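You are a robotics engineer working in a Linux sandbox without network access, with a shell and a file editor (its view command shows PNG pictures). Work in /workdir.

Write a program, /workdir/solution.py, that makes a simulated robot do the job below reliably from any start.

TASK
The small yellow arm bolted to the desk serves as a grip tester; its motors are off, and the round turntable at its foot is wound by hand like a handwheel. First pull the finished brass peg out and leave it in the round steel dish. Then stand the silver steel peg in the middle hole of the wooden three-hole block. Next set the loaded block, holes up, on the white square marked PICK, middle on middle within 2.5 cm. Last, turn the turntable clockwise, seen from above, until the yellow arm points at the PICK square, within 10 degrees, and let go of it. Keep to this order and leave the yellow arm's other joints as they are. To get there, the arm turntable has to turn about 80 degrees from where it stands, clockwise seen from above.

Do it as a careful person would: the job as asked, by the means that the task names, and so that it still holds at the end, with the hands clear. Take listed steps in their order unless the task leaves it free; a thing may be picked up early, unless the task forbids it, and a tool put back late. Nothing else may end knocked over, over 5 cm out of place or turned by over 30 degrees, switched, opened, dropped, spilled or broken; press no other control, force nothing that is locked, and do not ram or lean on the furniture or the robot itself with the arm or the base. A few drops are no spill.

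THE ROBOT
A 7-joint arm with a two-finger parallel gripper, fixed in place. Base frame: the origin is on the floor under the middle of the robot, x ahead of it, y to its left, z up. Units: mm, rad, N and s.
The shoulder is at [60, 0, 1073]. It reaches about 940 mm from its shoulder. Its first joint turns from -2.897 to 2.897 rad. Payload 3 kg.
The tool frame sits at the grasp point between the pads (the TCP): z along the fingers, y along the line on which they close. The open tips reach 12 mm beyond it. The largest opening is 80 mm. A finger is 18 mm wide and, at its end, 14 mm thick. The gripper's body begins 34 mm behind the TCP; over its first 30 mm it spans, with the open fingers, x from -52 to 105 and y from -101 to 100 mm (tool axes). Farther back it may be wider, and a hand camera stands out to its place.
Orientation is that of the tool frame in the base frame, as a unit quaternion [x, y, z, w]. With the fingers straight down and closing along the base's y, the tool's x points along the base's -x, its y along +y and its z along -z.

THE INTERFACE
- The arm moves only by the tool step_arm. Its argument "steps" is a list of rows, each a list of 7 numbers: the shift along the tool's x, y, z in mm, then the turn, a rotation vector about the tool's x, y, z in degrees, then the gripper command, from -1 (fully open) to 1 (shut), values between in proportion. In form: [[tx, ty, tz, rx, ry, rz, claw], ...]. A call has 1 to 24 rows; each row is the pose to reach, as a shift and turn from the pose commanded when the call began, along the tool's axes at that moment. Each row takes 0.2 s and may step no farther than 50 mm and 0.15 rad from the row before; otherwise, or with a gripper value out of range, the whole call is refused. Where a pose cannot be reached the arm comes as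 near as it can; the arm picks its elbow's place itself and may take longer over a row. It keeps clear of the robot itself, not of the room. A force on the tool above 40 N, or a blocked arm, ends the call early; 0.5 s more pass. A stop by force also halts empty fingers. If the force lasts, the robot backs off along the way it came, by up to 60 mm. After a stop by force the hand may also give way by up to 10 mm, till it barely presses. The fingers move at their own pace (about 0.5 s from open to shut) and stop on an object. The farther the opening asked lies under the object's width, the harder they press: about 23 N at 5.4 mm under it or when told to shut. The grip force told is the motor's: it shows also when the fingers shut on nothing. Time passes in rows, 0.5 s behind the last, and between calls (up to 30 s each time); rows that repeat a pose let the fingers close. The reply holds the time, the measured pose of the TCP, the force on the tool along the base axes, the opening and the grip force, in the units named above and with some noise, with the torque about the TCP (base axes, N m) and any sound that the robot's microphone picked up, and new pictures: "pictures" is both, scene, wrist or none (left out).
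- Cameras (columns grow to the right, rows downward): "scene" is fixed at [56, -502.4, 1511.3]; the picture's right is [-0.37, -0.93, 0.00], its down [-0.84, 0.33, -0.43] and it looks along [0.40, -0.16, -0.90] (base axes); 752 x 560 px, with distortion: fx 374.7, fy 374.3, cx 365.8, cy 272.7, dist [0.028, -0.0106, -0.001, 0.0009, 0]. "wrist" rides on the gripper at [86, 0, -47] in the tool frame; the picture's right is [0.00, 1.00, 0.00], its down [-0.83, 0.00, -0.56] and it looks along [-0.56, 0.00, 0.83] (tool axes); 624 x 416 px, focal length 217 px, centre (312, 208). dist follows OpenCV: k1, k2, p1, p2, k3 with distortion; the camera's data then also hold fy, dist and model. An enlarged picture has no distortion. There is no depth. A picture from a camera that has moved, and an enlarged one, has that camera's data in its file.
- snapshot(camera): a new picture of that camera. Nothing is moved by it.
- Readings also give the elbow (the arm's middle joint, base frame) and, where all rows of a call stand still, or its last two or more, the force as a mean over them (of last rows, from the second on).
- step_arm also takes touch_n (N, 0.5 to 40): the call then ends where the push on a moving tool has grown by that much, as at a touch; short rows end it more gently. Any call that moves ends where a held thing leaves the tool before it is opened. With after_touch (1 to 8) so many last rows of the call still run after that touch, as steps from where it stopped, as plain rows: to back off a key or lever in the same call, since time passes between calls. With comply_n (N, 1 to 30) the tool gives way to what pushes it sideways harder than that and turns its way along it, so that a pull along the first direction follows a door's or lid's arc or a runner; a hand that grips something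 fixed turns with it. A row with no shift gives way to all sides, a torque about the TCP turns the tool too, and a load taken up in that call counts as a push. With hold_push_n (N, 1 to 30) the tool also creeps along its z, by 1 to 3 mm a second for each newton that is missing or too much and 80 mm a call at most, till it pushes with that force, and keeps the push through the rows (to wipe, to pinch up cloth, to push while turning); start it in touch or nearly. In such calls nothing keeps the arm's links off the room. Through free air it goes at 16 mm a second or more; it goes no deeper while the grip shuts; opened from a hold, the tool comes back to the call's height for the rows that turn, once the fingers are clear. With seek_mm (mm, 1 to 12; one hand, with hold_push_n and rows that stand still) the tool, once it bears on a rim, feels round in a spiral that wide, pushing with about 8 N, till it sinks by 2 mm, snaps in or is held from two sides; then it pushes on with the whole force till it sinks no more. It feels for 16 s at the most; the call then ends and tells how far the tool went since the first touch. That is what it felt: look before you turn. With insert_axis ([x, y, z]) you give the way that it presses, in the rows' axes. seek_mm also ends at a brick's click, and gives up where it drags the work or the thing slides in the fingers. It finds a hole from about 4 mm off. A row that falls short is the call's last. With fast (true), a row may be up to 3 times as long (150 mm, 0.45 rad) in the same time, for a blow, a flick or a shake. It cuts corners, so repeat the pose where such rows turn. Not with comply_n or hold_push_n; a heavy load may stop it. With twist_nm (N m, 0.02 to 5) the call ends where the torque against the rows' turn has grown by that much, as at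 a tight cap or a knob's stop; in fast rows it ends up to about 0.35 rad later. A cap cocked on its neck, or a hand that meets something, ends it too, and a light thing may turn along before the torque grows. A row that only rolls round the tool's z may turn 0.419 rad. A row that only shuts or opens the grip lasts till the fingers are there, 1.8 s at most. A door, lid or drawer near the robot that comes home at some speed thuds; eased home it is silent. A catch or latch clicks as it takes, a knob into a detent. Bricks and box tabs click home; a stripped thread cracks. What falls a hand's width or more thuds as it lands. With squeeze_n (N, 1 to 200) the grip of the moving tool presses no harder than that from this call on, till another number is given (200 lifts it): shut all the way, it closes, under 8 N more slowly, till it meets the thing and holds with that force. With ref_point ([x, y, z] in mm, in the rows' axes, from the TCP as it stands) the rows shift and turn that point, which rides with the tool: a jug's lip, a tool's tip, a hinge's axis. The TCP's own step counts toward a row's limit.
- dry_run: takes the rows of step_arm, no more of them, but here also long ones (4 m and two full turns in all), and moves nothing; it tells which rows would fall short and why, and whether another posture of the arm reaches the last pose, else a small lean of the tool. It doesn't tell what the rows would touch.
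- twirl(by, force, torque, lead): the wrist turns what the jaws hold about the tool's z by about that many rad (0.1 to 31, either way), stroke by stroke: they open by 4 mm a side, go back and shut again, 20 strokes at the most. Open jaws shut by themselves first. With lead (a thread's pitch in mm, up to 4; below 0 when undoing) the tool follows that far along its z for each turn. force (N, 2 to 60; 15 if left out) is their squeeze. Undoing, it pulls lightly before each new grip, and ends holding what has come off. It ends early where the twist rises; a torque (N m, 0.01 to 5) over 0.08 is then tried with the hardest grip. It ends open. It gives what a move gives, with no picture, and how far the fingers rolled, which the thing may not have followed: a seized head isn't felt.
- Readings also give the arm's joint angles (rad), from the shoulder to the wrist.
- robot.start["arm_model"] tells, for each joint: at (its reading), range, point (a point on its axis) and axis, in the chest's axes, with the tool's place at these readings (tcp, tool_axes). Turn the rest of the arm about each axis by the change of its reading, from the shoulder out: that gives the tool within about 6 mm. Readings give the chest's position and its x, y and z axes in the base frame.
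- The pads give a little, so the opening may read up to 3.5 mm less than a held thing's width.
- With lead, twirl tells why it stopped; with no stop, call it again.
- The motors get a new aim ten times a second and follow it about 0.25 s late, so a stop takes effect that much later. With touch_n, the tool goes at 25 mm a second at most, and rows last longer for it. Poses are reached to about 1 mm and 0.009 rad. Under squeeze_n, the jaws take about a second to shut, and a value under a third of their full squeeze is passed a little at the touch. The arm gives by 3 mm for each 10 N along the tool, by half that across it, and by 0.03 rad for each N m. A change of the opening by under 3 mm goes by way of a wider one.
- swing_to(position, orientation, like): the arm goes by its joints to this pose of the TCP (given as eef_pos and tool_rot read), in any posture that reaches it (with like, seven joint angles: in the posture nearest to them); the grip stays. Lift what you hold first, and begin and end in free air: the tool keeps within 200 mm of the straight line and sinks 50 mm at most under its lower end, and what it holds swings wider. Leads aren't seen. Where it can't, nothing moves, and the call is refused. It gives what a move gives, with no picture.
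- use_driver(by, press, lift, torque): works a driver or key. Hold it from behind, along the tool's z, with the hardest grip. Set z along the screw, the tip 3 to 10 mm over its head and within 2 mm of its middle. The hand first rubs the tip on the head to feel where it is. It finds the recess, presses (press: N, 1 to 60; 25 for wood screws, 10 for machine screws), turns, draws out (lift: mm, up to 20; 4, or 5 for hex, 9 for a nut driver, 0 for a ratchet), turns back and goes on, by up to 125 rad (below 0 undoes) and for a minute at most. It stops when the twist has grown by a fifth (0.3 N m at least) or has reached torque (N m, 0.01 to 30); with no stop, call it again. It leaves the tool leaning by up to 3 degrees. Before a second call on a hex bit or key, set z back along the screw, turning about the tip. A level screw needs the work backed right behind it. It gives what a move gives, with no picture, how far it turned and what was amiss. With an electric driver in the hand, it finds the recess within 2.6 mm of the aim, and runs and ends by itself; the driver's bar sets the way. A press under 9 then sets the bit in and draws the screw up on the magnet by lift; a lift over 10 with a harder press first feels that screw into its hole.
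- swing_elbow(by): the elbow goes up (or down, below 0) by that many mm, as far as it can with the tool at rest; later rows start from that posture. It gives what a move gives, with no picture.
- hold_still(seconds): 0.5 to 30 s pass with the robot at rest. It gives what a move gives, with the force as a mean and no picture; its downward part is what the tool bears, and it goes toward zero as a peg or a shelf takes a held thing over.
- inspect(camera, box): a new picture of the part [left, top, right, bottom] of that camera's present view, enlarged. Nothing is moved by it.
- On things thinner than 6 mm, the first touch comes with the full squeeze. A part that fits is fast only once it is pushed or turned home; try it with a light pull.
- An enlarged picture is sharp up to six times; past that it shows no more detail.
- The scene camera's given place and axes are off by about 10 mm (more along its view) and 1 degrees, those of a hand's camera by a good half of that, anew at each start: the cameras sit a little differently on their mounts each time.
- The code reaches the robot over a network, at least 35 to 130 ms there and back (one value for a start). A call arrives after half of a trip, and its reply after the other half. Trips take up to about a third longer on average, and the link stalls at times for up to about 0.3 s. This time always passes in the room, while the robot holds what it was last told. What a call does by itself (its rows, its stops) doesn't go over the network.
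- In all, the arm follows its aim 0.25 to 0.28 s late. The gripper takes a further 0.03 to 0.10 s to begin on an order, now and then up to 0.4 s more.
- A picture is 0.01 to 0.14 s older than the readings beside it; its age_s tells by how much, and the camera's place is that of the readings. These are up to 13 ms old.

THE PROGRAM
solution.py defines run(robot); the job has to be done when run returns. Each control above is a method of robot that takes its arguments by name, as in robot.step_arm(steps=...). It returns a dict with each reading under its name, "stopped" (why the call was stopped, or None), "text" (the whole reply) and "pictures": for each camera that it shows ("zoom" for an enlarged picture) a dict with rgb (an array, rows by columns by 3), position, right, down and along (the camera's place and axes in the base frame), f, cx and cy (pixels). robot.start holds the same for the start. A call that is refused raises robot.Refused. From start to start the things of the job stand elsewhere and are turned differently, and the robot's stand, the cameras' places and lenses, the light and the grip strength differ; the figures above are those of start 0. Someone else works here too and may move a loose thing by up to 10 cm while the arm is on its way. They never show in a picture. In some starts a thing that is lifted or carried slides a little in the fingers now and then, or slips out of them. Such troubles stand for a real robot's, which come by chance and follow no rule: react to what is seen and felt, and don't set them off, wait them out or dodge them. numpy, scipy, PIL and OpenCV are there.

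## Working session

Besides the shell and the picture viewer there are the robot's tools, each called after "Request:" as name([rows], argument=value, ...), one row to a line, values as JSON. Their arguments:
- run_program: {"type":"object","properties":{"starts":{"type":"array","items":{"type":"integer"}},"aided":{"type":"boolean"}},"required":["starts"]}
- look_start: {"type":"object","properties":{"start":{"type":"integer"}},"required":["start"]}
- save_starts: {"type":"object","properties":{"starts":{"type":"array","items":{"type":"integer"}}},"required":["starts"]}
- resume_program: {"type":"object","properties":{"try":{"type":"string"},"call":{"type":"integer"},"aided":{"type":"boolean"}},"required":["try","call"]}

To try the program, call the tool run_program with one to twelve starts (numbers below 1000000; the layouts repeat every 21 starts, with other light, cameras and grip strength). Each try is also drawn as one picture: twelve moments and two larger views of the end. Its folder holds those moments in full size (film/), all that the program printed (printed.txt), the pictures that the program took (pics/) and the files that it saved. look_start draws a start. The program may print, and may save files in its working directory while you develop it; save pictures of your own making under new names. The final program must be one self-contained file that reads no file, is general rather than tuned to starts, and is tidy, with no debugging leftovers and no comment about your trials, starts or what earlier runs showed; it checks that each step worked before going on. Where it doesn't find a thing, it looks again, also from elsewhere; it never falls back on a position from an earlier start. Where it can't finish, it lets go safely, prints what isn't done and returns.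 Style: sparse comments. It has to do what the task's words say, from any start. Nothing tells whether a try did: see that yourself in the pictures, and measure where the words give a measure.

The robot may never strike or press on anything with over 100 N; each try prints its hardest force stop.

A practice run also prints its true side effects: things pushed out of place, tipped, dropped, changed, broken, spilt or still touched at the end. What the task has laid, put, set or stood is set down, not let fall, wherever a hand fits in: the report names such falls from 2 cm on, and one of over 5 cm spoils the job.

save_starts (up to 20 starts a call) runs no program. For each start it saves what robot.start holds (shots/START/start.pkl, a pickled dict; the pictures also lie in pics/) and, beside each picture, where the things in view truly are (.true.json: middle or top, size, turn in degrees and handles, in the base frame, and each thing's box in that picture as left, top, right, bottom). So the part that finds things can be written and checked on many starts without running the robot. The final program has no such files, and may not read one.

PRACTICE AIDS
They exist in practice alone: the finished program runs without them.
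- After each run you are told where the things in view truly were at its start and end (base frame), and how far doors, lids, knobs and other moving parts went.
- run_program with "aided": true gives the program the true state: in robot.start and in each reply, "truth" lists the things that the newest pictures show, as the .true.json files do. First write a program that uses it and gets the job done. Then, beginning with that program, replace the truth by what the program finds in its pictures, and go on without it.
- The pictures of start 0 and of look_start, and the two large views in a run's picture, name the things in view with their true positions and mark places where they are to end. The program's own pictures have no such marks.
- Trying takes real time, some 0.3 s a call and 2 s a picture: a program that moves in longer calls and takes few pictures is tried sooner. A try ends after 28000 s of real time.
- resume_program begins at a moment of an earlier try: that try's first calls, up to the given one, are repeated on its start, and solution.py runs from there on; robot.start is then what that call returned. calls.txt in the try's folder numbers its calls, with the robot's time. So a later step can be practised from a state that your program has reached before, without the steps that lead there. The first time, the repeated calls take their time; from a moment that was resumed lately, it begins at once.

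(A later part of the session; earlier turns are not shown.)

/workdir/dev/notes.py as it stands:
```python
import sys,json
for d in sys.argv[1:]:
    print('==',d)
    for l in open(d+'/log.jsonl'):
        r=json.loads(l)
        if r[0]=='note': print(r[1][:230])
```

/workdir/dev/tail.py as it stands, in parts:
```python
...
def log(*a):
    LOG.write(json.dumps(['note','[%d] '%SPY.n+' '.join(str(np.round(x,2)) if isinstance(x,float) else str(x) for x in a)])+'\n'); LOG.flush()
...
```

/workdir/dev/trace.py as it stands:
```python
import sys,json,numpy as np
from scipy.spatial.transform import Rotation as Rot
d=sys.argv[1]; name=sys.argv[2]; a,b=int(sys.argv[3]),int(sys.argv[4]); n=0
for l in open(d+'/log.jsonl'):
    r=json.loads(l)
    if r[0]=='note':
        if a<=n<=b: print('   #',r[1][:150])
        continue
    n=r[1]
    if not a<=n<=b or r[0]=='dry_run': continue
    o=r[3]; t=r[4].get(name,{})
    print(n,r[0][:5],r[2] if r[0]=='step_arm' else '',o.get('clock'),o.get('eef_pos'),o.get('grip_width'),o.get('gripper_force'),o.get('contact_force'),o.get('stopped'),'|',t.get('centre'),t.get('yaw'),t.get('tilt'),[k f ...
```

```bash
cd /workdir; python3 dev/notes.py runs/012_start4; ls runs/012_start4; cat runs/012_start4/printed.txt
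```

```text
== runs/012_start4
[17] stock 6.1s clutter 2619 theta 82.97 80.0 pick [-0.2  0.3  0. ] mount [ 3.1  0.8 -0.1]
[17]      foot plate  err [-2.1  2.4] yaw 0.0 sc 0.64 []
[17]      stop button  err [-2.2 -1.7] yaw 0.0 sc 0.88 [0.88]
[17]      block  err [-3.2  0.3] yaw -0.1 sc 0.71 [0.71]
[17]      dish  err [-3.2 -1.7] yaw -0.0 sc 0.86 [0.86, 0.47]
[17]      brass  err [-3.1  0.3  0. ] yaw -0.1 sc 0.74 [0.74, 0.39, 0.36, 0.33]
[17]      steel  err [-2.7 -4.7  0. ] yaw 0.0 sc 0.72 [0.72, 0.61, 0.53, 0.49]
[29] stock 5.2s clutter 2534 theta 82.62 80.0 pick [-0.  -0.1  0. ] mount [ 7.3 -2.2 -2. ]
[29]      foot plate  err [-0.9 -0.5] yaw 0.0 sc 0.64 []
[29]      stop button  err [-2.  -2.1] yaw 0.0 sc 0.84 [0.84]
[29]      block  err [-3.  -0.1] yaw -0.1 sc 0.70 [0.7]
[29]      dish  err [ 1.  -2.1] yaw -0.0 sc 0.88 [0.88, 0.45]
[29]      brass  err [-2.9 -0.1  0. ] yaw -0.1 sc 0.73 [0.73, 0.38, 0.36, 0.34]
[29]      steel  err [ 2.5 -2.6  0. ] yaw -30.0 sc 0.69 [0.69, 0.61, 0.6, 0.6]
[29] >> move_brass
[34]   measure brass True  err [-0.4  0.1  0. ] yaw -1.1 sc 1.00 col 0.92 shown 1.00
[35]   choose 0.7s cost 0 of 12 [780.6 220.1 816. ] head -1 tilt 36 32
[39]   measure brass True  err [-1.5  0.4  0. ] yaw -1.4 sc 0.94 col 0.98 shown 1.00
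[42]   feel False [ -0.   -0.  -33.3] went [  0.2  -0.4 -32.9] z 816.4
[46]   held [11.2  0.2 18.7] tilt 1.7 true [11.1 -0.3 17.8] 0
[47]   choose 3.0s cost 3 of 32 [763.1 321.6 802.3] head -60 tilt 28
[50]   held [10.7 -0.1 18.7] tilt 62.2 true [11.6 -0.  17.7] 64
[52]   measure dish True  err [-0.6  0.8] yaw -0.0 sc 0.64 col 0.67 shown 0.44
[54]   feel True [ -0.   -0.  -19.5] went [  0.2  -0.6 -10.9] z 800.9
[61]   measure brass True lying err [ 0.2 -0.1 -1.8] yaw -89.2 sc 1.00 col 0.72 shown 1.00
[61] >> move_steel
[66]   measure steel True  err [-0.4 -0.   0. ] yaw 0.3 sc 1.00 col 1.00 shown 1.00
[67]   choose 0.5s cost 0 of 6 [539.6 360.  804. ] head 0 tilt 0 32
[71]   measure steel True  err [-0.7  0.3  0. ] yaw 0.2 sc 0.94 col 1.00 shown 1.00
[75]   feel False [ -0.   -0.  -34.2] went [ -0.7   0.  -35.6] z 802.6
[79]   held [ 1.8  0.2 22. ] tilt 5.3 true [-0.3  0.2 27.5] 1
[80]   choose 2.8s cost 0 of 4 [777.7 169.8 838. ] head -0 tilt 5
[81] STOPPED stopped in row 8: the held thing left the tool; the commanded pose is now the measured one [0.2, -2.5, 0.1]
[81] !! move_steel Retry('a move was stopped: stopped in row 8: the held thing left the tool; the commanded pose is now the measured one')
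[81] >> free_hand
[83] >> survey
[96] stock 2.3s clutter 2445 theta 81.12 80.0 pick [-0.  -0.1  0. ] mount [ 7.3 -2.2 -2. ]
[96]      foot plate  err [-0.9 -0.5] yaw 0.0 sc 0.64 []
[96]      stop button  err [ 2.  -2.1] yaw 0.0 sc 0.88 [0.88]
[96]      block  err [-3.  -0.1] yaw -0.1 sc 0.66 [0.66]
[96]      dish  err [ 1.  -2.1] yaw -0.0 sc 0.68 [0.68, 0.48]
[96]      brass lying err [-4.  -3.1  0. ] yaw -89.0 sc 0.67 [0.67, 0.48, 0.44, 0.44]
[96]      steel lying err [ 1.  -1.6  0. ] yaw -33.0 sc 0.82 [0.82, 0.62, 0.55, 0.5]
[96] >> move_steel
[101]   measure steel True lying err [ 0.7 -0.1  0. ] yaw -29.0 sc 1.00 col 0.97 shown 1.00
[101] >> stand_steel_up
[102]   choose 1.1s cost 0 of 24 [487.8 330.4 775.5] head 49 tilt 18 32
[106]   measure steel True lying err [ 0.  -0.4  0. ] yaw -29.5 sc 1.00 col 1.00 shown 1.00
[108]   feel False [ -0.   -0.  -34.1] went [  0.2  -0.1 -34. ] z 775.6
[110] !! stand_steel_up Retry('the steel peg has left the fingers')
[110] >> free_hand
[112] >> survey
[125] stock 2.5s clutter 2536 theta 83.62 80.0 pick [-0.  -0.1  0. ] mount [ 7.3 -2.2 -2. ]
[125]      foot plate  err [-0.9 -0.5] yaw 0.0 sc 0.64 []
[125]      stop button  err [-2.  -2.1] yaw 0.0 sc 0.86 [0.86, 0.36]
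[125]      block  err [-3.  -0.1] yaw -0.1 sc 0.73 [0.73]
[125]      dish  err [ 1.  -2.1] yaw -0.0 sc 0.69 [0.69, 0.47]
[125]      brass lying err [-4.  -3.1  0. ] yaw -89.0 sc 0.68 [0.68, 0.46, 0.46, 0.41]
[125]      steel lying err [ 1.  -0.6  0. ] yaw 26.0 sc 0.92 [0.92, 0.76, 0.57, 0.56]
[125] >> move_steel
[130]   measure steel True lying err [-0.2 -0.2  0. ] yaw 29.7 sc 0.92 col 0.97 shown 1.00
[130] >> stand_steel_up
[131]   choose 0.5s cost 0 of 24 [486.9 329.3 775.5] head 49 tilt 18 32
[135]   measure steel True lying err [-0.6 -0.2  0. ] yaw 29.4 sc 1.00 col 1.00 shown 1.00
[137]   feel False [ -0.   -0.  -33.3] went [  0.7   0.1 -32.7] z 776.1
[141]   held [-13.7  -0.1  14.1] tilt 89.9 true [-14.7  -0.6  14.6] 90
[141] >> set_down
[142]   choose 1.4s cost 20 of 91 [463.  338.5 807.3] head 79 tilt 72
[145]   held [-20.   -0.2  17.2] tilt 1.3 true [-14.7  -0.3  13.7] 0
[147]   choose 1.5s cost 4 of 94 [465.2 323.9 814.1] head 79 tilt 73
[150]   held [-19.8  -0.2  17.2] tilt 0.4 true [-14.8  -0.2  13.9] 1
[153]   feel True [ -0.   -0.  -19.4] went [  0.4   0.2 -15. ] z 808.5
[155] >> move_steel
[160]   measure steel True  err [ 1.   3.1 -5.5] yaw -0.6 sc 0.94 col 1.00 shown 1.00
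[161]   choose 0.6s cost 0 of 6 [465.  317.1 798.5] head 78 tilt 0 32
[165]   measure steel True  err [ 1.7  5.3 -5.5] yaw -8.6 sc 0.57 col 1.00 shown 1.00
[167]   feel False [ -0.   -0.  -34.5] went [ -0.1   0.4 -35.2] z 797.8
[171]   held [7.4 0.4 8.1] tilt 3.0 true [6.8 0.6 7.9] 1
[172]   choose 2.2s cost 35 of 4 [785.8 169.5 823.7] head -0 tilt 3
[173] STOPPED stopped in row 14: the held thing left the tool; the commanded pose is now the measured one [0.5, -0.7, -0.6]
[173] !! move_steel Retry('a move was stopped: stopped in row 14: the held thing left the tool; the commanded pose is now the measured one')
[173] >> free_hand
[175] >> survey
[188] stock 3.0s clutter 2397 theta 89.12 80.0 pick [-0.  -0.1  0. ] mount [ 7.3 -2.2 -2. ]
[188]      foot plate  err [-0.9 -0.5] yaw 0.0 sc 0.64 []
[188]      stop button  err [-2.  -2.1] yaw 0.0 sc 0.89 [0.89]
[188]      block  err [-3.  -0.1] yaw -0.1 sc 0.60 [0.6]
[188]      dish  err [ 1.  -2.1] yaw -0.0 sc 0.64 [0.64, 0.45]
[188]      brass lying err [-4.  -5.6  0. ] yaw -89.0 sc 0.60 [0.6, 0.45, 0.4, 0.39]
[188]      steel lying err [-0.5 -2.1  0. ] yaw -86.0 sc 0.82 [0.82, 0.58, 0.55, 0.55]
[188] >> move_steel
[193]   measure steel True lying err [ 0.4 -0.2  0. ] yaw -89.7 sc 0.88 col 0.96 shown 1.00
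[193] >> stand_steel_up
[194]   choose 1.0s cost 0 of 24 [646.4 240.6 775.5] head 116 tilt 18 32
[198]   measure steel True lying err [ 0.8 -1.1  0. ] yaw -89.7 sc 1.00 col 1.00 shown 1.00
[200]   feel False [ -0.   -0.  -34.7] went [ -0.3  -0.9 -35.6] z 774.6
[204]   held [-15.   -0.2  13.6] tilt 89.9 true [-15.   -0.1  13. ] 90
[204] >> set_down
[205]   choose 3.5s cost 14 of 83 [612.8 240.8 808.5] head 176 tilt 72
[208]   held [-16.1  -0.1  13.6] tilt 0.2 true [-15.4   0.3  13.2] 180
[211]   feel True [ -0.   -0.  -20.2] went [ 0.5 -0.1 -9.9] z 808.8
[213] >> move_steel
[218]   measure steel True  err [-0.1  0.1 -0.8] yaw -0.1 sc 0.83 col 0.89 shown 1.00
[219]   choose 0.6s cost 0 of 6 [620.9 240.1 803.2] head 176 tilt 0 32
[223]   measure steel True  err [ 0.2 -0.1 -0.8] yaw -0.3 sc 1.00 col 0.99 shown 1.00
[226]   feel False [ -0.   -0.  -33.3] went [  0.    0.5 -33.1] z 803.4
[230]   held [-0.  -0.1 14.2] tilt 0.0 true [ 0.3  0.3 13.1] 180
[231]   choose 1.3s cost 7 of 4 [778.  170.  830.2] head -0 tilt 0
[235]   held [-0.8 -0.1 14.2] tilt 0.1 true [-0.5 -0.4 13.9] 180
[237]   measure block True  err [-0.2  0.1] yaw 0.3 sc 0.82 col 0.69 shown 0.84
[240]   held [-0.5  0.3 14.2] tilt 0.1 true [-0.2  0.3 13. ] 180
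[240]   measure block True  err [-0.4  0.1] yaw 0.7 sc 0.78 col 0.41 shown 0.44
[242]   feel True [ -0.  -0. -13.] went [-0.3  0.1 -4.8] z 829.4
[245]   held [ 0.1  0.2 13.4] tilt 0.3 true [-0.4 -0.  13.6] 180
[245]   measure block True  err [-0.3  0. ] yaw 0.5 sc 0.78 col 0.48 shown 0.44
[247]   feel False [ -0.   -0.  -12.6] went [  0.5  -0.6 -12.2] z 820.8
[248]   feel True [ -0.   -0.  -17.4] went [ -0.2   0.  -11.4] z 809.4
[255]   measure steel True  err [0.2 0.6 0. ] yaw -1.7 sc 0.94 col 0.68 shown 1.00
[255] >> move_block
[260]   measure block True  err [-0.7  0.1] yaw 0.0 sc 0.87 col 0.49 shown 0.44
[261]   choose 1.0s cost 48 of 30 [780.2 222.1 777. ] head 90 tilt 0 72
[265]   measure block True  err [-0.3 -0.5] yaw 0.1 sc 0.89 col 0.21 shown 0.25
[267]   feel False [ -0.   -0.  -26.3] went [  0.3  -0.5 -25.4] z 777.9
[271]   held [50.8 -0.2  5.7] tilt 0.6 true [51.1 -0.4  4.7] 0
[272]   choose 2.7s cost 0 of 20 [669.9 180.7 778.3] head 90 tilt 1
[275]   held [50.7  0.2  5.7] tilt 0.1 true [51.4  0.3  4.5] 0
[278]   feel True [ -0.   -0.  -19.7] went [  0.1   0.7 -10.2] z 777.8
[285]   measure block True  err [ 0.5 -0.3] yaw -0.2 sc 0.91 col 0.39 shown 0.44
[286]   measure steel True  err [ 0.  -0.5  0. ] yaw 0.0 sc 0.89 col 1.00 shown 1.00
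[286] >> wind
[290]   measure foot plate True  err [-1.3  0.8] yaw 0.0 sc 0.54 col 0.18 shown 0.49
[291]   feel False [ 44.4   0.5 -15.8] went [ 44.5  -0.2 -16.9] z 844.9
[311] >> survey
[319] stock 0.6s clutter 349 theta 175.78 3.3 pick [-0.  -0.1  0. ] mount [ 7.3 -2.2 -2. ]
[319]      foot plate  err [-1.3  0.8] yaw 0.0 sc 0.54 []
[319]      stop button  err [-2.  -2.1] yaw 0.0 sc 0.89 []
[319]      block  err [-0.  -0.1] yaw 2.8 sc 0.35 [0.35]
[319]      dish  err [ 1.  -2.1] yaw -0.0 sc 0.83 [0.83, 0.41]
[319]      brass lying err [ 1.  -0.6  0. ] yaw -89.0 sc 0.75 [0.75, 0.61, 0.61]
[319]      steel  err [-1.   0.9  0. ] yaw 2.8 sc 1.00 [1.0, 0.7, 0.63, 0.49]
[319] >> wind
[319] !! wind GiveUp('the yellow arm does not stand where it can be wound from')
[319] >> free_hand
[321] END [767.5 361.5 964.4] 3.3
calls.txt
film
film.png
log.jsonl
pics
printed.txt
solution.py
stock125.json
stock17.json
stock188.json
stock29.json
stock319.json
stock96.json
Looking again: a move was stopped: stopped in row 8: the held thing left the tool; the commanded pose is now the measured one.
Looking again: the steel peg has left the fingers.
Looking again: a move was stopped: stopped in row 14: the held thing left the tool; the commanded pose is now the measured one.
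Stopped: the yellow arm does not stand where it can be wound from.
Not done: the yellow arm does not point at the PICK square.
```

```bash
cd /workdir; python3 dev/notes.py runs/012_start5 | cut -c1-170; cat runs/012_start5/printed.txt
```

```text
== runs/012_start5
[17] stock 4.7s clutter 1971 theta 81.93 80.0 pick [-0.  -0.5  0. ] mount [-2.1  0.5 -3.9]
[17]      foot plate  err [-2.5 -2.2] yaw 0.0 sc 0.68 []
[17]      stop button  err [ 2.  -2.5] yaw 0.0 sc 0.87 [0.87]
[17]      block  err [-1.   0.5] yaw -0.1 sc 0.75 [0.75]
[17]      dish  err [ 2.  -1.5] yaw -0.0 sc 0.89 [0.89, 0.46]
[17]      brass  err [-0.9  0.5  0. ] yaw -0.1 sc 0.57 [0.57, 0.4, 0.38, 0.36]
[17]      steel  err [ 2.5 -3.   0. ] yaw 0.0 sc 0.74 [0.74, 0.59, 0.54, 0.53]
[29] stock 4.9s clutter 1980 theta 82.62 80.0 pick [-0.1 -0.3  0. ] mount [-3.6 -0.1 -7.1]
[29]      foot plate  err [-0.8 -0.8] yaw 0.0 sc 0.76 []
[29]      stop button  err [-2.1 -2.3] yaw 0.0 sc 0.85 [0.85]
[29]      block  err [-1.1  0.7] yaw -0.1 sc 0.74 [0.74]
[29]      dish  err [ 1.9 -1.3] yaw -0.0 sc 0.88 [0.88, 0.46]
[29]      brass  err [-1.   0.7  0. ] yaw -0.1 sc 0.58 [0.58, 0.42, 0.41, 0.4]
[29]      steel  err [-0.1 -2.8  0. ] yaw 0.0 sc 0.75 [0.75, 0.61, 0.53, 0.48]
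[29] >> move_brass
[34]   measure brass True  err [-0.6 -0.3  0. ] yaw -0.7 sc 1.00 col 0.94 shown 1.00
[35]   choose 0.6s cost 0 of 24 [676.4  54.7 816. ] head -1 tilt 36 32
[39]   measure brass True  err [-1.1 -0.2  0. ] yaw 1.8 sc 1.00 col 0.95 shown 1.00
[42]   feel False [ -0.   -0.  -34.7] went [  0.7  -0.2 -35.4] z 815.3
[46]   held [11.3 -0.2 15.7] tilt 2.7 true [11.1 -0.1 15.8] 0
[47]   choose 3.4s cost 8 of 30 [788.1 260.3 800.2] head -90 tilt 28
[50]   held [10.2 -0.1 16.3] tilt 60.9 true [11.  -0.4 16.3] 64
[52]   measure dish True  err [0.3 0.5] yaw 0.0 sc 0.97 col 0.79 shown 0.48
[54]   feel True [ -0.   -0.  -20.9] went [ -1.3  -0.5 -11.5] z 799.6
[57]   choose 0.5s cost 22 of 8 [780.5 284.  902.5] head -45 tilt 8
[61]   measure brass True lying err [ 0.9 -0.5 -1.8] yaw 89.6 sc 1.00 col 0.99 shown 1.00
[61] >> move_steel
[66]   measure steel True  err [-0.1  0.2  0. ] yaw -1.4 sc 1.00 col 1.00 shown 1.00
[67]   choose 0.9s cost 0 of 6 [589.9 360.2 804. ] head -1 tilt 0 32
[71]   measure steel True  err [-0.8 -0.4  0. ] yaw -2.1 sc 0.94 col 1.00 shown 1.00
[74]   feel False [ -0.   -0.  -34.2] went [ -0.3  -0.8 -34.1] z 804.1
[78]   held [-0.3 -0.4 14.7] tilt 2.0 true [-1.2 -0.4 14.1] 0
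[79]   choose 2.9s cost 6 of 4 [676.2   6.1 830.7] head -0 tilt 2
[82]   held [-0.4 -0.4 14.7] tilt 0.2 true [-0.6 -0.2 14.4] 2
[84]   measure block True  err [-0.1 -0.4] yaw 0.0 sc 0.72 col 0.78 shown 0.84
[87]   held [-0.5 -0.2 14.7] tilt 0.2 true [-0.7 -0.6 13.9] 2
[87]   measure block True  err [-0.5 -0.1] yaw 0.5 sc 0.67 col 0.56 shown 0.44
[92]   feel True [ -0.  -0. -13.] went [ 0.  -0.2 -4.1] z 830.6
[95]   held [-0.2 -0.2 14.6] tilt 0.1 true [-0.8 -0.5 14.2] 2
[95]   measure block True  err [-0.3  0.5] yaw -0.1 sc 0.63 col 0.59 shown 0.44
[100]   feel False [ -0.   -0.  -12.4] went [ -0.3   0.  -12. ] z 822.0
[101]   feel True [ -0.   -0.  -17.4] went [ -0.4  -0.3 -11.7] z 810.3
[108]   measure steel True  err [ 0.2 -0.6  0. ] yaw -0.1 sc 1.00 col 1.00 shown 1.00
[108] >> move_block
[113]   measure block True  err [-0.5 -0.4] yaw -0.1 sc 0.87 col 0.56 shown 0.44
[114]   choose 0.8s cost 54 of 30 [676.6  66.6 777. ] head 90 tilt 0 72
[118]   measure block True  err [ 0.  -0.7] yaw -0.1 sc 0.87 col 0.02 shown 0.11
[122]   feel False [ -0.   -0.  -26.7] went [ -0.9   0.6 -26.1] z 777.6
[126]   held [60.9 -0.5  5. ] tilt 0.2 true [60.9  0.1  3.4] 0
[127]   choose 2.0s cost 0 of 20 [719.4 190.6 778.1] head 90 tilt 0
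[130]   held [60.9 -0.5  5. ] tilt 0.2 true [60.3 -0.6  4.2] 0
[133]   feel True [ -0.   -0.  -20.3] went [  0.6  -1.5 -11.2] z 777.2
[140]   measure block True  err [-0.  -0.2] yaw 0.3 sc 0.86 col 0.37 shown 0.44
[141]   measure steel True  err [-0.3  0.3  0. ] yaw 1.5 sc 1.00 col 0.99 shown 1.00
[141] >> wind
[145]   measure foot plate False  err [2.4 0.5] yaw 0.0 sc 0.45 col 0.18 shown 0.56
[146] !! wind Retry('the turntable is not where it seemed')
[146] >> free_hand
[148] >> survey
[161] stock 4.1s clutter 2099 theta 81.14 80.0 pick [-0.1 -0.3  0. ] mount [-3.6 -0.1 -7.1]
[161]      stop button  err [-2.1 -2.3] yaw 0.0 sc 0.85 [0.85]
[161]      block  err [0.9 0.7] yaw -0.1 sc 0.37 [0.37]
[161]      dish  err [ 1.9 -1.3] yaw -0.0 sc 0.75 [0.75, 0.5]
[161]      brass lying err [-4.1 -3.3  0. ] yaw -90.0 sc 0.66 [0.66, 0.47, 0.47, 0.45]
[161]      steel  err [0.9 0.7 0. ] yaw -0.1 sc 0.87 [0.87, 0.56, 0.55, 0.5]
[161]      foot plate  err [-0.5 -0.8] yaw 0.0 sc 0.77 []
[161] >> wind
[165]   measure foot plate False  err [ 0.4 -0.6] yaw 0.0 sc 0.45 col 0.18 shown 0.49
[166] !! wind Retry('the turntable is not where it seemed')
[166] >> free_hand
[168] >> survey
[182] stock 4.7s clutter 2277 theta 83.59 80.0 pick [-0.1 -0.3  0. ] mount [-3.6 -0.1 -7.1]
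[182]      stop button  err [-2.1 -2.3] yaw 0.0 sc 0.86 [0.86, 0.38]
[182]      block  err [0.9 0.7] yaw -0.1 sc 0.43 [0.43]
[182]      dish  err [ 1.9 -1.3] yaw -0.0 sc 0.75 [0.75, 0.46]
[182]      brass lying err [-4.1 -3.3  0. ] yaw -90.0 sc 0.70 [0.7, 0.47, 0.45, 0.44]
[182]      steel  err [0.9 0.7 0. ] yaw -0.1 sc 0.89 [0.89, 0.59, 0.55, 0.52]
[182]      foot plate  err [-1.1 -0.7] yaw 0.0 sc 0.70 []
[182] >> wind
[186]   measure foot plate False  err [-0.2 -1. ] yaw 0.0 sc 0.43 col 0.17 shown 0.46
[187] !! wind Retry('the turntable is not where it seemed')
[187] >> free_hand
[189] >> survey
[201] stock 5.1s clutter 2084 theta 82.55 80.0 pick [-0.1 -0.3  0. ] mount [-3.6 -0.1 -7.1]
[201]      stop button  err [-2.1 -2.3] yaw 0.0 sc 0.90 [0.9]
[201]      block  err [0.9 0.7] yaw -0.1 sc 0.41 [0.41]
[201]      dish  err [ 1.9 -1.3] yaw -0.0 sc 0.75 [0.75, 0.47]
[201]      brass lying err [-4.1 -5.8  0. ] yaw -90.0 sc 0.62 [0.62, 0.51, 0.46, 0.45]
[201]      steel  err [0.9 0.7 0. ] yaw -0.1 sc 0.87 [0.87, 0.62, 0.56, 0.56]
[201]      foot plate  err [-1.2 -0.5] yaw 0.0 sc 0.67 []
[201] >> wind
[205]   measure foot plate True  err [-0.5 -0.7] yaw 0.0 sc 0.57 col 0.17 shown 0.46
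[206]   feel False [ 43.9  -6.4 -12.8] went [45.6 -6.5 -8.7] z 850.1
[225] !! wind Retry('the arm fell short of a pose')
[225] >> free_hand
[227] >> survey
[241] stock 2.6s clutter 2024 theta 4.1 3.2 pick [-0.1 -0.3  0. ] mount [-3.6 -0.1 -7.1]
[241]      stop button  err [-2.1 -2.3] yaw 0.0 sc 0.86 [0.86]
[241]      block  err [0.9 0.7] yaw -0.1 sc 0.43 [0.43]
[241]      dish  err [ 1.9 -1.3] yaw -0.0 sc 0.74 [0.74, 0.49]
[241]      brass lying err [-4.1 -0.8  0. ] yaw -90.0 sc 0.78 [0.78, 0.63, 0.54, 0.54]
[241]      steel  err [0.9 0.7 0. ] yaw -0.1 sc 0.94 [0.94, 0.57, 0.56, 0.56]
[241]      foot plate  err [-0.5 -0.7] yaw 0.0 sc 0.57 []
[241] END [ 746.4   -4.7 1088.3] 3.2
Looking again: the turntable is not where it seemed.
Looking again: the turntable is not where it seemed.
Looking again: the turntable is not where it seemed.
Looking again: the arm fell short of a pose.
Done.
```

```bash
cd /workdir; python3 dev/trace.py runs/012_start4 'steel peg' 75 83 | cut -c1-330; python3 dev/trace.py runs/012_start4 'steel peg' 106 112 | cut -c1-330;  python3 dev/trace.py runs/012_start4 'steel peg' 166 175 | cut -c1-330; cat runs/012_start4/calls.txt | sed -n 76,84p
```

```text
75 step_ {'steps': [0.03423742441433124, -0.03416217170757994, 34.199965800345424, 0.0, 0.0, 0.0, 0.19999999999999996], 'touch_n': 4} 91.3 [539.3, 360.2, 802.6] 31.8 0.1 [-0.7, -0.1, 0.2] None | [540.0, 360.0, 790.0] -90.0 0 ["joints allow a turn about the tool's z of"]
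   # [75]   feel False [ -0.   -0.  -34.2] went [ -0.7   0.  -35.6] z 802.6
76 step_ {'steps': [0.0, 0.0, 0.0, 0.0, 0.0, 0.0, 1.0]} 92.9 [539.3, 360.2, 802.6] 13.6 23.8 [-0.1, 0.3, 0.6] None | [540.0, 360.0, 790.0] -90.0 0 ['mean force', "joints allow a turn about the tool's z of"]
77 step_ {'steps': [-0.022024074184657495, 0.02197566601072391, -21.999978000222175, 0.0, 0.0, 0.0, 1.0]} 94.1 [539.5, 359.7, 824.9] 13.9 23.9 [0.6, 0.2, -0.9] None | [540.0, 360.0, 797.0] -90.0 1 ["joints allow a turn about the tool's z of"]
78 step_ {'steps': [0.0, 0.0, 0.0, 0.0, 0.0, 0.0, 1.0]} 94.9 [539.6, 359.7, 825.5] 13.9 24.1 [0.3, 0.1, -1.4] None | [540.0, 360.0, 798.0] -90.0 1 ['mean force', "joints allow a turn about the tool's z of"]
79 inspe  None None None None None None | [540.0, 360.0, 798.0] -90.0 1 ['1.77 times; it has an f, cx and cy of its own']
   # [79]   held [ 1.8  0.2 22. ] tilt 5.3 true [-0.3  0.2 27.5] 1
   # [80]   choose 2.8s cost 0 of 4 [777.7 169.8 838. ] head -0 tilt 5
81 step_ {'steps': [-238.03813067544127, -190.67296937329903, -36.69371835087207, 0.09780019606395958, -5.279454008723807, 0.2482753778089445, 1.0]} 99.1 [614.4, 297.4, 861.3] 0.1 19.1 [0.2, -2.5, 0.1] stopped in row 8: the held thing left the tool; the commanded pose is now the measured one | [499.0, 344.0, 767.0] 78.0 90 ["joi
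   # [81] STOPPED stopped in row 8: the held thing left the tool; the commanded pose is now the measured one [0.2, -2.5, 0.1]
   # [81] !! move_steel Retry('a move was stopped: stopped in row 8: the held thing left the tool; the commanded pose is now the measured one')
   # [81] >> free_hand
82 step_ {'steps': [0.0, 0.0, 0.0, 0.0, 0.0, 0.0, 0.6475]} 100.7 [613.1, 300.2, 861.3] 13.8 0.1 [-1.1, 0.5, -0.4] None | [499.0, 344.0, 767.0] 78.0 90 ['mean force', "joints allow a turn about the tool's z of"]
83 step_ {'steps': [-0.22615974356564647, 0.0006784792306969394, -8.697059923333692, -2.4010622260031065e-20, -9.935874516568807e-17, -5.449299571361008e-15, 0.6475]} 101.4 [613.1, 300.4, 869.8] 13.8 0.1 [0.4, 0.2, 0.0] None | [499.0, 344.0, 767.0] 78.0 90 ["joints allow a turn about the tool's z of"]
   # [83] >> survey
106 inspe  None None None None None None | [499.0, 344.0, 767.0] 78.0 90 ['2.79 times; it has an f, cx and cy of its own']
   # [106]   measure steel True lying err [ 0.  -0.4  0. ] yaw -29.5 sc 1.00 col 1.00 shown 1.00
107 step_ {'steps': [0.6473109386576635, 0.13999722674054185, -0.1493531062963836, 0.11041716551634774, -18.052100123507227, 0.5462521113024169, 0.19999999999999996]} 131.5 [487.3, 329.9, 809.6] 32.3 0.1 [-0.2, 0.3, -0.3] None | [499.0, 344.0, 767.0] 78.0 90 ["joints allow a turn about the tool's z of"]
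108 step_ {'steps': [10.544642415372676, 0.020483486730013222, 32.42869249227752, -2.050843520420838e-15, -1.5123347466283578e-15, -9.91746949611037e-15, 0.19999999999999996], 'touch_n': 4} 133.5 [487.5, 329.8, 775.6] 32.3 0.1 [-0.2, 0.5, -0.1] None | [499.0, 344.0, 767.0] 78.0 90 ["joints allow a turn about the tool's z of"]
   # [108]   feel False [ -0.   -0.  -34.1] went [  0.2  -0.1 -34. ] z 775.6
109 step_ {'steps': [0.0, 0.0, 0.0, 0.0, 0.0, 0.0, 1.0]} 135.1 [487.5, 329.8, 775.3] 13.7 24.0 [0.4, -0.6, 0.1] None | [500.0, 344.0, 767.0] 40.0 90 ['mean force', "joints allow a turn about the tool's z of"]
110 step_ {'steps': [-6.8029951066920455, -0.013215152729041427, -20.921737091791936, 0.0, 0.0, 0.0, 1.0]} 136.4 [487.2, 330.1, 797.2] 0.0 16.8 [0.0, -1.7, -0.5] None | [499.0, 343.0, 767.0] -161.0 90 ["joints allow a turn about the tool's z of"]
   # [110] !! stand_steel_up Retry('the steel peg has left the fingers')
   # [110] >> free_hand
111 step_ {'steps': [0.0, 0.0, 0.0, 0.0, 0.0, 0.0, 0.65]} 138.0 [487.3, 330.1, 797.1] 13.9 0.0 [0.7, 0.1, 0.2] None | [499.0, 343.0, 767.0] -161.0 90 ['mean force', "joints allow a turn about the tool's z of"]
112 step_ {'steps': [-22.487869535261147, -0.03606630512174621, -69.34482261125704, -8.102831131634419e-16, 0.0, 1.2005701431173617e-14, 0.65]} 139.7 [486.9, 330.0, 870.6] 13.9 0.1 [0.3, 0.0, 0.1] None | [499.0, 343.0, 767.0] -161.0 90 ["joints allow a turn about the tool's z of"]
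   # [112] >> survey
166 step_ {'steps': [-1.9505913342607437, -0.1540628333725469, 0.17820015127502578, 0.11294679860376984, -0.060596523022192705, 7.780379518456007, 0.19999999999999996]} 202.7 [465.7, 319.3, 833.0] 32.3 0.0 [0.2, 0.9, 1.1] None | [464.0, 314.0, 790.0] 79.0 0 ["joints allow a turn about the tool's z of"]
167 step_ {'steps': [-0.008271354366859109, -0.048017248176918825, 34.46058450333552, -1.2424041724466865e-17, 2.329510928045568e-18, -6.612248586962921e-15, 0.19999999999999996], 'touch_n': 4} 204.7 [465.6, 319.7, 797.8] 32.3 0.2 [-0.2, 1.0, 0.9] None | [464.0, 314.0, 790.0] 79.0 0 ["joints allow a turn about the tool's z of"]
   # [167]   feel False [ -0.   -0.  -34.5] went [ -0.1   0.4 -35.2] z 797.8
168 step_ {'steps': [0.0, 0.0, 0.0, 0.0, 0.0, 0.0, 1.0]} 206.3 [465.6, 319.7, 797.9] 13.6 24.4 [0.5, -0.1, 0.5] None | [463.0, 313.0, 790.0] 70.0 1 ['mean force', "joints allow a turn about the tool's z of"]
169 step_ {'steps': [0.005280514442806211, 0.030654686192379058, -21.999978009224954, 0.0, 0.0, 0.0, 1.0]} 207.5 [464.6, 319.1, 820.0] 13.6 24.3 [0.4, 0.1, -1.2] None | [462.0, 313.0, 812.0] 70.0 1 ["joints allow a turn about the tool's z of"]
170 step_ {'steps': [0.0, 0.0, 0.0, 0.0, 0.0, 0.0, 1.0]} 208.3 [464.8, 319.2, 819.9] 13.6 24.0 [0.2, 0.9, -0.6] None | [462.0, 313.0, 812.0] 70.0 1 ['mean force', "joints allow a turn about the tool's z of"]
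171 inspe  None None None None None None | [462.0, 313.0, 812.0] 70.0 1 ['1.77 times; it has an f, cx and cy of its own']
   # [171]   held [7.4 0.4 8.1] tilt 3.0 true [6.8 0.6 7.9] 1
   # [172]   choose 2.2s cost 35 of 4 [785.8 169.5 823.7] head -0 tilt 3
173 step_ {'steps': [34.344007783295055, -352.2072794201794, -28.273264276085808, -1.7885024016939235, 2.5600960044195897, 70.65396036187066, 1.0]} 213.6 [766.0, 177.4, 846.7] 0.1 18.9 [0.5, -0.7, -0.6] stopped in row 14: the held thing left the tool; the commanded pose is now the measured one | [638.0, 257.0, 767.0] 26.0 90 ["j
   # [173] STOPPED stopped in row 14: the held thing left the tool; the commanded pose is now the measured one [0.5, -0.7, -0.6]
   # [173] !! move_steel Retry('a move was stopped: stopped in row 14: the held thing left the tool; the commanded pose is now the measured one')
   # [173] >> free_hand
174 step_ {'steps': [0.0, 0.0, 0.0, 0.0, 0.0, 0.0, 0.6475]} 215.2 [764.9, 179.6, 847.7] 14.0 0.0 [0.5, 0.1, 0.7] None | [638.0, 257.0, 767.0] 26.0 90 ['mean force', "joints allow a turn about the tool's z of"]
175 step_ {'steps': [1.2491791473934215, -0.0033454181772721568, -22.26498462307784, -1.1035058244901509e-17, 1.778530074065788e-16, -2.7843976430399308e-15, 0.6475]} 216.2 [764.9, 179.2, 870.0] 14.0 0.2 [-1.3, 0.1, 0.2] None | [638.0, 257.0, 767.0] 26.0 90 ["joints allow a turn about the tool's z of"]
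   # [175] >> survey
76 92.9 s step_arm
77 94.1 s step_arm
78 94.9 s step_arm
79 95.0 s inspect
80 96.9 s dry_run
81 99.1 s step_arm
82 100.7 s step_arm
83 101.4 s step_arm
84 101.6 s dry_run
```

```bash
cd /workdir; python3 - <<'E'
import json
for d,a,b in (('runs/012_start4',286,321),('runs/012_start5',201,232),('runs/012_start8',0,0)):
    print(d)
    for l in open(d+'/log.jsonl'):
        r=json.loads(l)
        if r[0]=='note' or not a<=r[1]<=b: continue
        o=r[3]
        if r[0]=='dry_run': print(r[1],'dry',o['text'][:420].replace('\n',' '))
        elif r[0]=='step_arm': print(r[1],o['eef_pos'],o.get('joint angles'),o['contact_force'],r[4]['arm turntable'].get('now'),o['stopped'])
E
```

```text
runs/012_start4
287 [635.1, 108.3, 964.3] [0.073, 0.162, 0.131, 2.229, -0.393, 0.541, -2.168] [-0.1, -0.7, 0.7] 80.0 None
288 [816.5, 76.9, 861.1] [0.328, 0.782, -0.204, 1.693, -2.569, 0.654, -0.227] [0.0, 0.6, 0.0] 80.0 None
289 [817.0, 77.0, 861.8] [0.328, 0.782, -0.204, 1.693, -2.569, 0.663, -0.229] [0.5, -0.6, -0.5] 80.0 None
291 [861.5, 76.8, 844.9] [0.286, 0.934, -0.194, 1.457, -2.527, 0.586, -0.283] [-0.6, 0.3, -0.2] 80.0 None
292 [863.0, 83.5, 846.9] [0.288, 0.935, -0.188, 1.445, -2.513, 0.578, -0.29] [-0.2, 0.2, -0.1] 80.0 None
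293 [861.5, 87.0, 845.7] [0.293, 0.934, -0.188, 1.45, -2.517, 0.578, -0.295] [-0.4, -0.3, -0.3] 80.0 None
294 [857.1, 90.7, 846.4] [0.305, 0.923, -0.188, 1.477, -2.506, 0.606, -0.29] [-0.4, 0.3, -0.3] 80.0 None
295 [854.3, 92.6, 845.6] [0.323, 0.923, -0.194, 1.484, -2.375, 0.63, -0.368] [0.5, -3.4, -0.8] 80.0 None
296 [852.1, 94.8, 845.9] [0.34, 0.925, -0.194, 1.487, -2.232, 0.667, -0.466] [3.7, -9.4, -1.5] 80.0 None
297 [846.5, 102.4, 846.2] [0.365, 0.925, -0.182, 1.496, -2.089, 0.744, -0.543] [2.0, -12.5, 1.3] 70.8 None
298 [843.8, 110.6, 846.6] [0.38, 0.934, -0.168, 1.485, -1.984, 0.794, -0.63] [-3.7, -13.9, 2.5] 61.4 None
299 [843.0, 116.6, 847.0] [0.389, 0.946, -0.152, 1.463, -1.883, 0.843, -0.74] [-5.7, -12.2, 2.3] 55.4 None
300 [842.7, 122.6, 847.1] [0.398, 0.967, -0.134, 1.429, -1.799, 0.901, -0.831] [-3.7, -11.7, -0.7] 50.0 None
301 [842.6, 126.9, 847.9] [0.408, 0.981, -0.129, 1.405, -1.756, 0.937, -0.918] [-0.9, -13.0, -1.9] 45.7 None
302 [842.8, 131.7, 848.8] [0.412, 0.995, -0.117, 1.375, -1.702, 0.972, -1.011] [-1.0, -12.8, -4.7] 39.2 None
303 [843.6, 138.7, 850.3] [0.419, 1.018, -0.103, 1.333, -1.649, 1.019, -1.107] [-2.1, -13.3, -5.6] 31.0 None
304 [845.3, 143.4, 851.0] [0.424, 1.031, -0.098, 1.307, -1.632, 1.037, -1.15] [-2.8, -12.5, -5.0] 24.5 None
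305 [847.0, 147.6, 851.5] [0.424, 1.047, -0.089, 1.274, -1.604, 1.054, -1.194] [-4.6, -11.6, -5.9] 18.4 None
306 [850.1, 152.2, 851.6] [0.429, 1.072, -0.087, 1.236, -1.59, 1.079, -1.22] [-5.2, -12.1, -5.8] 11.6 None
307 [853.5, 156.4, 852.1] [0.428, 1.093, -0.077, 1.196, -1.569, 1.091, -1.272] [-3.5, -13.5, -6.6] 4.4 None
308 [853.7, 157.0, 852.3] [0.428, 1.098, -0.075, 1.183, -1.559, 1.101, -1.286] [-3.6, -13.2, -4.8] 3.6 None
309 [846.5, 157.2, 852.5] [0.436, 1.075, -0.079, 1.227, -1.564, 1.105, -1.262] [-0.2, 0.0, 0.2] 3.3 None
310 [844.4, 202.3, 867.1] [0.482, 1.105, -0.052, 1.14, -1.515, 1.166, -1.326] [0.0, -0.1, 0.4] 3.3 None
311 [767.4, 361.5, 964.3] [0.302, 0.995, 0.476, 0.901, -0.721, 1.33, -1.515] [-0.3, -0.2, 0.9] 3.3 None
312 dry would fall short: row 2 (row 2: the arm is stretched; short by 45.0 mm and 0.0 rad; another posture of the arm reaches the last pose)
313 dry would fall short: row 2 (row 2: the arm is stretched; short by 45.0 mm and 0.0 rad; another posture of the arm reaches the last pose)
314 dry would fall short: row 1, 7 (row 1: the arm is stretched; short by 22.0 mm and 0.0 rad; another posture of the arm reaches the last pose)
315 dry would fall short: row 1, 7 (row 1: the arm is stretched; short by 22.0 mm and 0.0 rad; another posture of the arm reaches the last pose)
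316 dry would fall short: row 1 (row 1: the arm is stretched; short by 11.0 mm and 0.0 rad; another posture of the arm reaches the last pose)
317 dry would fall short: row 1 (row 1: the arm is stretched; short by 11.0 mm and 0.0 rad; another posture of the arm reaches the last pose)
318 [767.5, 361.5, 964.3] [0.304, 0.995, 0.476, 0.899, -0.721, 1.33, -1.515] [0.5, -0.2, 0.0] 3.3 None
320 [767.5, 361.5, 964.4] [0.304, 0.995, 0.476, 0.899, -0.721, 1.33, -1.515] [1.3, 0.4, 0.6] 3.3 None
321 [767.5, 361.5, 964.4] [0.304, 0.995, 0.476, 0.899, -0.721, 1.33, -1.515] [0.4, 0.6, -0.6] 3.3 None
runs/012_start5
202 [680.6, 130.5, 963.6] [-0.237, 0.328, 0.489, 2.03, -0.565, 0.654, -2.053] [-0.5, -0.5, 0.5] 80.0 None
203 [863.8, 86.8, 858.7] [0.108, 0.899, 0.044, 1.477, -2.55, 0.642, -0.442] [-1.0, -0.8, 0.8] 80.0 None
204 [863.7, 86.8, 858.8] [0.108, 0.899, 0.044, 1.477, -2.55, 0.646, -0.443] [-0.2, -1.1, 0.5] 80.0 None
206 [909.3, 80.3, 850.1] [0.086, 1.066, 0.044, 1.194, -2.494, 0.539, -0.538] [0.2, -0.3, 0.2] 80.0 None
207 [909.6, 85.4, 845.0] [0.094, 1.082, 0.044, 1.182, -2.47, 0.55, -0.553] [-0.6, -0.1, 0.2] 80.0 None
208 [907.6, 90.2, 845.9] [0.099, 1.073, 0.044, 1.194, -2.478, 0.552, -0.546] [-0.1, -0.4, 0.0] 80.0 None
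209 [905.2, 92.1, 846.5] [0.117, 1.066, 0.044, 1.215, -2.342, 0.609, -0.628] [-0.7, -3.1, 0.2] 80.0 None
210 [901.3, 94.7, 846.9] [0.138, 1.061, 0.047, 1.236, -2.232, 0.693, -0.682] [2.7, -7.5, 1.7] 80.0 None
211 [897.9, 102.4, 846.7] [0.159, 1.068, 0.063, 1.232, -2.107, 0.771, -0.771] [-0.4, -13.1, 1.8] 72.5 None
212 [894.3, 108.8, 847.3] [0.18, 1.079, 0.075, 1.222, -2.023, 0.848, -0.831] [-0.8, -12.7, 1.4] 63.7 None
213 [893.2, 115.6, 847.7] [0.197, 1.096, 0.089, 1.194, -1.951, 0.904, -0.922] [-3.8, -13.1, 4.4] 56.7 None
214 [892.3, 120.7, 848.4] [0.213, 1.121, 0.099, 1.155, -1.888, 0.965, -1.009] [-5.5, -13.2, 4.7] 50.9 None
215 [893.7, 127.9, 848.5] [0.229, 1.15, 0.11, 1.103, -1.841, 1.005, -1.098] [-6.0, -12.2, 4.8] 44.7 None
216 [893.5, 131.4, 849.3] [0.239, 1.173, 0.119, 1.065, -1.799, 1.047, -1.194] [-4.6, -12.7, 3.0] 39.6 None
217 [894.3, 137.9, 850.1] [0.253, 1.21, 0.129, 1.0, -1.759, 1.093, -1.285] [-4.3, -12.5, 0.3] 31.6 None
218 [896.3, 142.5, 850.4] [0.262, 1.232, 0.134, 0.958, -1.745, 1.107, -1.332] [-3.2, -12.0, 1.0] 24.6 None
219 [898.3, 146.8, 851.0] [0.269, 1.264, 0.141, 0.906, -1.726, 1.124, -1.381] [-5.2, -11.5, -2.1] 18.4 None
220 [901.3, 151.4, 851.0] [0.281, 1.307, 0.148, 0.829, -1.709, 1.147, -1.429] [-4.7, -12.8, -2.5] 11.1 None
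221 [905.1, 155.9, 851.3] [0.29, 1.358, 0.157, 0.742, -1.691, 1.157, -1.489] [-4.5, -13.9, -4.1] 3.7 None
222 [904.4, 156.5, 852.5] [0.295, 1.361, 0.155, 0.735, -1.689, 1.169, -1.496] [-1.8, -11.8, -5.3] 3.3 None
223 [898.0, 157.2, 855.4] [0.293, 1.304, 0.15, 0.826, -1.693, 1.173, -1.461] [0.4, -0.4, 0.3] 3.2 None
224 [897.0, 199.5, 871.6] [0.358, 1.401, 0.173, 0.625, -1.649, 1.222, -1.562] [1.0, -0.3, 1.6] 3.2 None
225 [893.6, 222.8, 880.4] [0.386, 1.478, 0.23, 0.445, -1.564, 1.236, -1.623] [-1.0, -0.5, -2.5] 3.2 None
226 [893.7, 221.6, 881.6] [0.386, 1.475, 0.229, 0.449, -1.566, 1.236, -1.621] [0.6, 0.7, 0.4] 3.2 None
227 [893.6, 221.6, 881.6] [0.386, 1.475, 0.229, 0.449, -1.566, 1.236, -1.621] [0.0, 1.0, 0.0] 3.2 None
228 dry every row is in reach
229 [692.2, 146.8, 1120.1] [-0.098, 0.239, 0.476, 1.71, -0.571, 1.169, -0.496] [-0.6, 0.7, 0.6] 3.2 None
230 [578.5, 102.2, 1118.1] [-0.208, -0.033, 0.4, 1.963, 0.009, 1.307, -0.002] [0.2, 0.2, 0.0] 3.2 None
231 [578.9, 102.0, 1118.5] [-0.208, -0.031, 0.4, 1.96, 0.007, 1.311, -0.003] [0.1, 0.3, -0.3] 3.2 None
runs/012_start8
```

```bash
cd /workdir; cat dev/layouts.py; python3 dev/layouts.py; cat dev/data.py
```

```text
import json,glob,pickle,numpy as np
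def truth(s):
    T={}
    for f in glob.glob(f'shots/{s}/pics/*.true.json'):
        for t in json.load(open(f))['things']:
            T[t['name']]=t
    return T
if __name__=='__main__':
  for s in range(21):
    T=truth(s); st=pickle.load(open(f'shots/{s}/start.pkl','rb'))
    def pol(n):
        if n not in T: return '    --     '
        p=np.array(T[n].get('centre',T[n].get('top')))[:2]-[60,0]
        return '%4.0f@%5.0f '%(np.hypot(*p),np.degrees(np.arctan2(p[1],p[0])))
    e=np.array(st['eef_pos']); 
    print('%2d'%s,'tt',pol('arm turntable'),'pick',pol('pick sticker'),'blk',pol('peg block'),'st',pol('steel peg'),'dish',pol('steel parts dish'),'eef',np.round(e),np.round(st['tool_rot'],2), np.round(st['joint angles'],1)[:3])
 0 tt  900@  -92  pick  671@  -93  blk  766@  -85  st  576@  -70  dish  793@  -71  eef [ 338. -348. 1080.] [0. 1. 0. 0.] [ 0.  -0.5 -0.8]
 1 tt  844@    5  pick  615@    7  blk  494@   30  st  571@   33  dish  770@   25  eef [ 306.  377. 1112.] [0. 1. 0. 0.] [ 1.1 -0.3 -0.1]
 2 tt  844@    5  pick  615@    7  blk  486@   17  st  571@   33  dish  715@   21  eef [ 489. -181. 1084.] [0. 1. 0. 0.] [ 0.1 -0.3 -0.5]
 3 tt  844@    5  pick  615@    7  blk  472@   12  st  571@   33  dish  745@   24  eef [ 352. -166. 1095.] [0. 1. 0. 0.] [-0.4 -0.7 -0.1]
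 4 tt  850@    9  pick  624@   12  blk  741@   13  st  600@   37  dish  772@   26  eef [ 347.  340. 1090.] [0. 1. 0. 0.] [ 0.9 -0.3  0. ]
 5 tt  899@    8  pick  673@   11  blk  617@    0  st  641@   34  dish  778@   21  eef [ 502.  221. 1016.] [0. 1. 0. 0.] [ 0.5 -0.1  0. ]
 6 tt  850@    9  pick  624@   12  blk  511@   40  st  600@   37  dish  792@   28  eef [ 398.   62. 1093.] [0. 1. 0. 0.] [ 0.2 -0.7  0. ]
 7 tt  899@    8  pick  673@   11  blk  491@   40  st  641@   34  dish  811@   22  eef [ 403.  389. 1019.] [0. 1. 0. 0.] [ 0.8 -0.   0. ]
 8 tt  844@    5  pick  615@    7  blk  719@   18  st  571@   33  dish  783@   29  eef [ 414.  253. 1060.] [0. 1. 0. 0.] [ 0.6 -0.3  0. ]
 9 tt  891@    2  pick  661@    3  blk  560@    8  st  590@   26  dish  780@   21  eef [ 436.  302. 1095.] [0. 1. 0. 0.] [ 0.7 -0.2  0. ]
10 tt  844@    5  pick  615@    7  blk  532@   39  st  571@   33  dish  770@   25  eef [ 367.  358. 1047.] [0. 1. 0. 0.] [ 0.9 -0.2  0. ]
11 tt  844@    5  pick  615@    7  blk  439@    3  st  571@   33  dish  729@   20  eef [ 330.  452. 1095.] [0. 1. 0. 0.] [ 1.  -0.1  0. ]
12 tt  899@    8  pick  673@   11  blk  600@   26  st  641@   34  dish  821@   27  eef [ 438.   18. 1047.] [0. 1. 0. 0.] [ 0.  -0.5  0. ]
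13 tt  900@  -89  pick  670@  -88  blk  409@  -94  st  595@  -65  dish  793@  -70  eef [  84. -387. 1063.] [0. 1. 0. 0.] [-1.5 -0.5 -0. ]
14 tt  894@    5  pick  665@    7  blk  579@   14  st  614@   30  dish  798@   20  eef [ 428.  -39. 1101.] [0. 1. 0. 0.] [-0.1 -0.6 -0. ]
15 tt  894@    5  pick  665@    7  blk  394@   30  st  614@   30  dish  816@   23  eef [ 436. -186. 1007.] [0. 1. 0. 0.] [ 0.1 -0.4 -0.6]
16 tt  908@  -46  pick  678@  -46  blk  471@  -62  st  589@  -23  dish  770@  -32  eef [ 341. -345. 1046.] [0. 1. 0. 0.] [ 0.2 -0.5 -1. ]
17 tt  899@    8  pick  673@   11  blk  478@   44  st  641@   34  dish  792@   23  eef [ 380.  -40. 1089.] [0. 1. 0. 0.] [ 0.1 -0.8 -0.2]
18 tt  844@    5  pick  615@    7  blk  480@   15  st  571@   33  dish  733@   21  eef [ 363.  322. 1059.] [0. 1. 0. 0.] [ 0.8 -0.3  0. ]
19 tt  841@    2  pick  611@    3  blk  310@    4  st  546@   28  dish  722@   18  eef [ 387.  136. 1087.] [0. 1. 0. 0.] [ 0.5 -0.6 -0.1]
20 tt  899@    8  pick  673@   11  blk  603@   25  st  641@   34  dish  816@   23  eef [ 262.  372. 1032.] [0. 1. 0. 0.] [ 1.1 -0.3  0. ]
import json,glob,os,cv2,numpy as np
def pic(f):
    c=json.load(open(f[:-4]+'.json')); c={k:(np.array(v) if isinstance(v,list) else v) for k,v in c.items()}
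    c['rgb']=cv2.imread(f)[:,:,::-1].copy(); c['file']=f; return c
def load(d):
    """[(call, kind, picture, last reading, truth)] in order"""
    files=[f for f in sorted(glob.glob(d+'/pics/*.png'),key=lambda f:int(os.path.basename(f).split('_')[0])) if not os.path.basename(f).startswith('000')]
    out=[]; last=None; i=0
    for l in open(d+'/log.jsonl'):
        r=json.loads(l)
        if r[0]=='note': continue
        if 'eef_pos' in r[3]: last=r[3]
        if r[0] in('snapshot','inspect'):
            if i>=len(files): break
            f=files[i]; i+=1
            out.append(dict(call=r[1],kind=f.split('_')[-1][:-4],file=f,reading=last,truth=r[4]))
    return out
def proj(c,P):
    d=(np.array(P,float)-c['position']); z=d@c['along']; return np.stack([c['cx']+c['f']*(d@c['right'])/z,c['cy']+c['f']*(d@c['down'])/z],-1)
```

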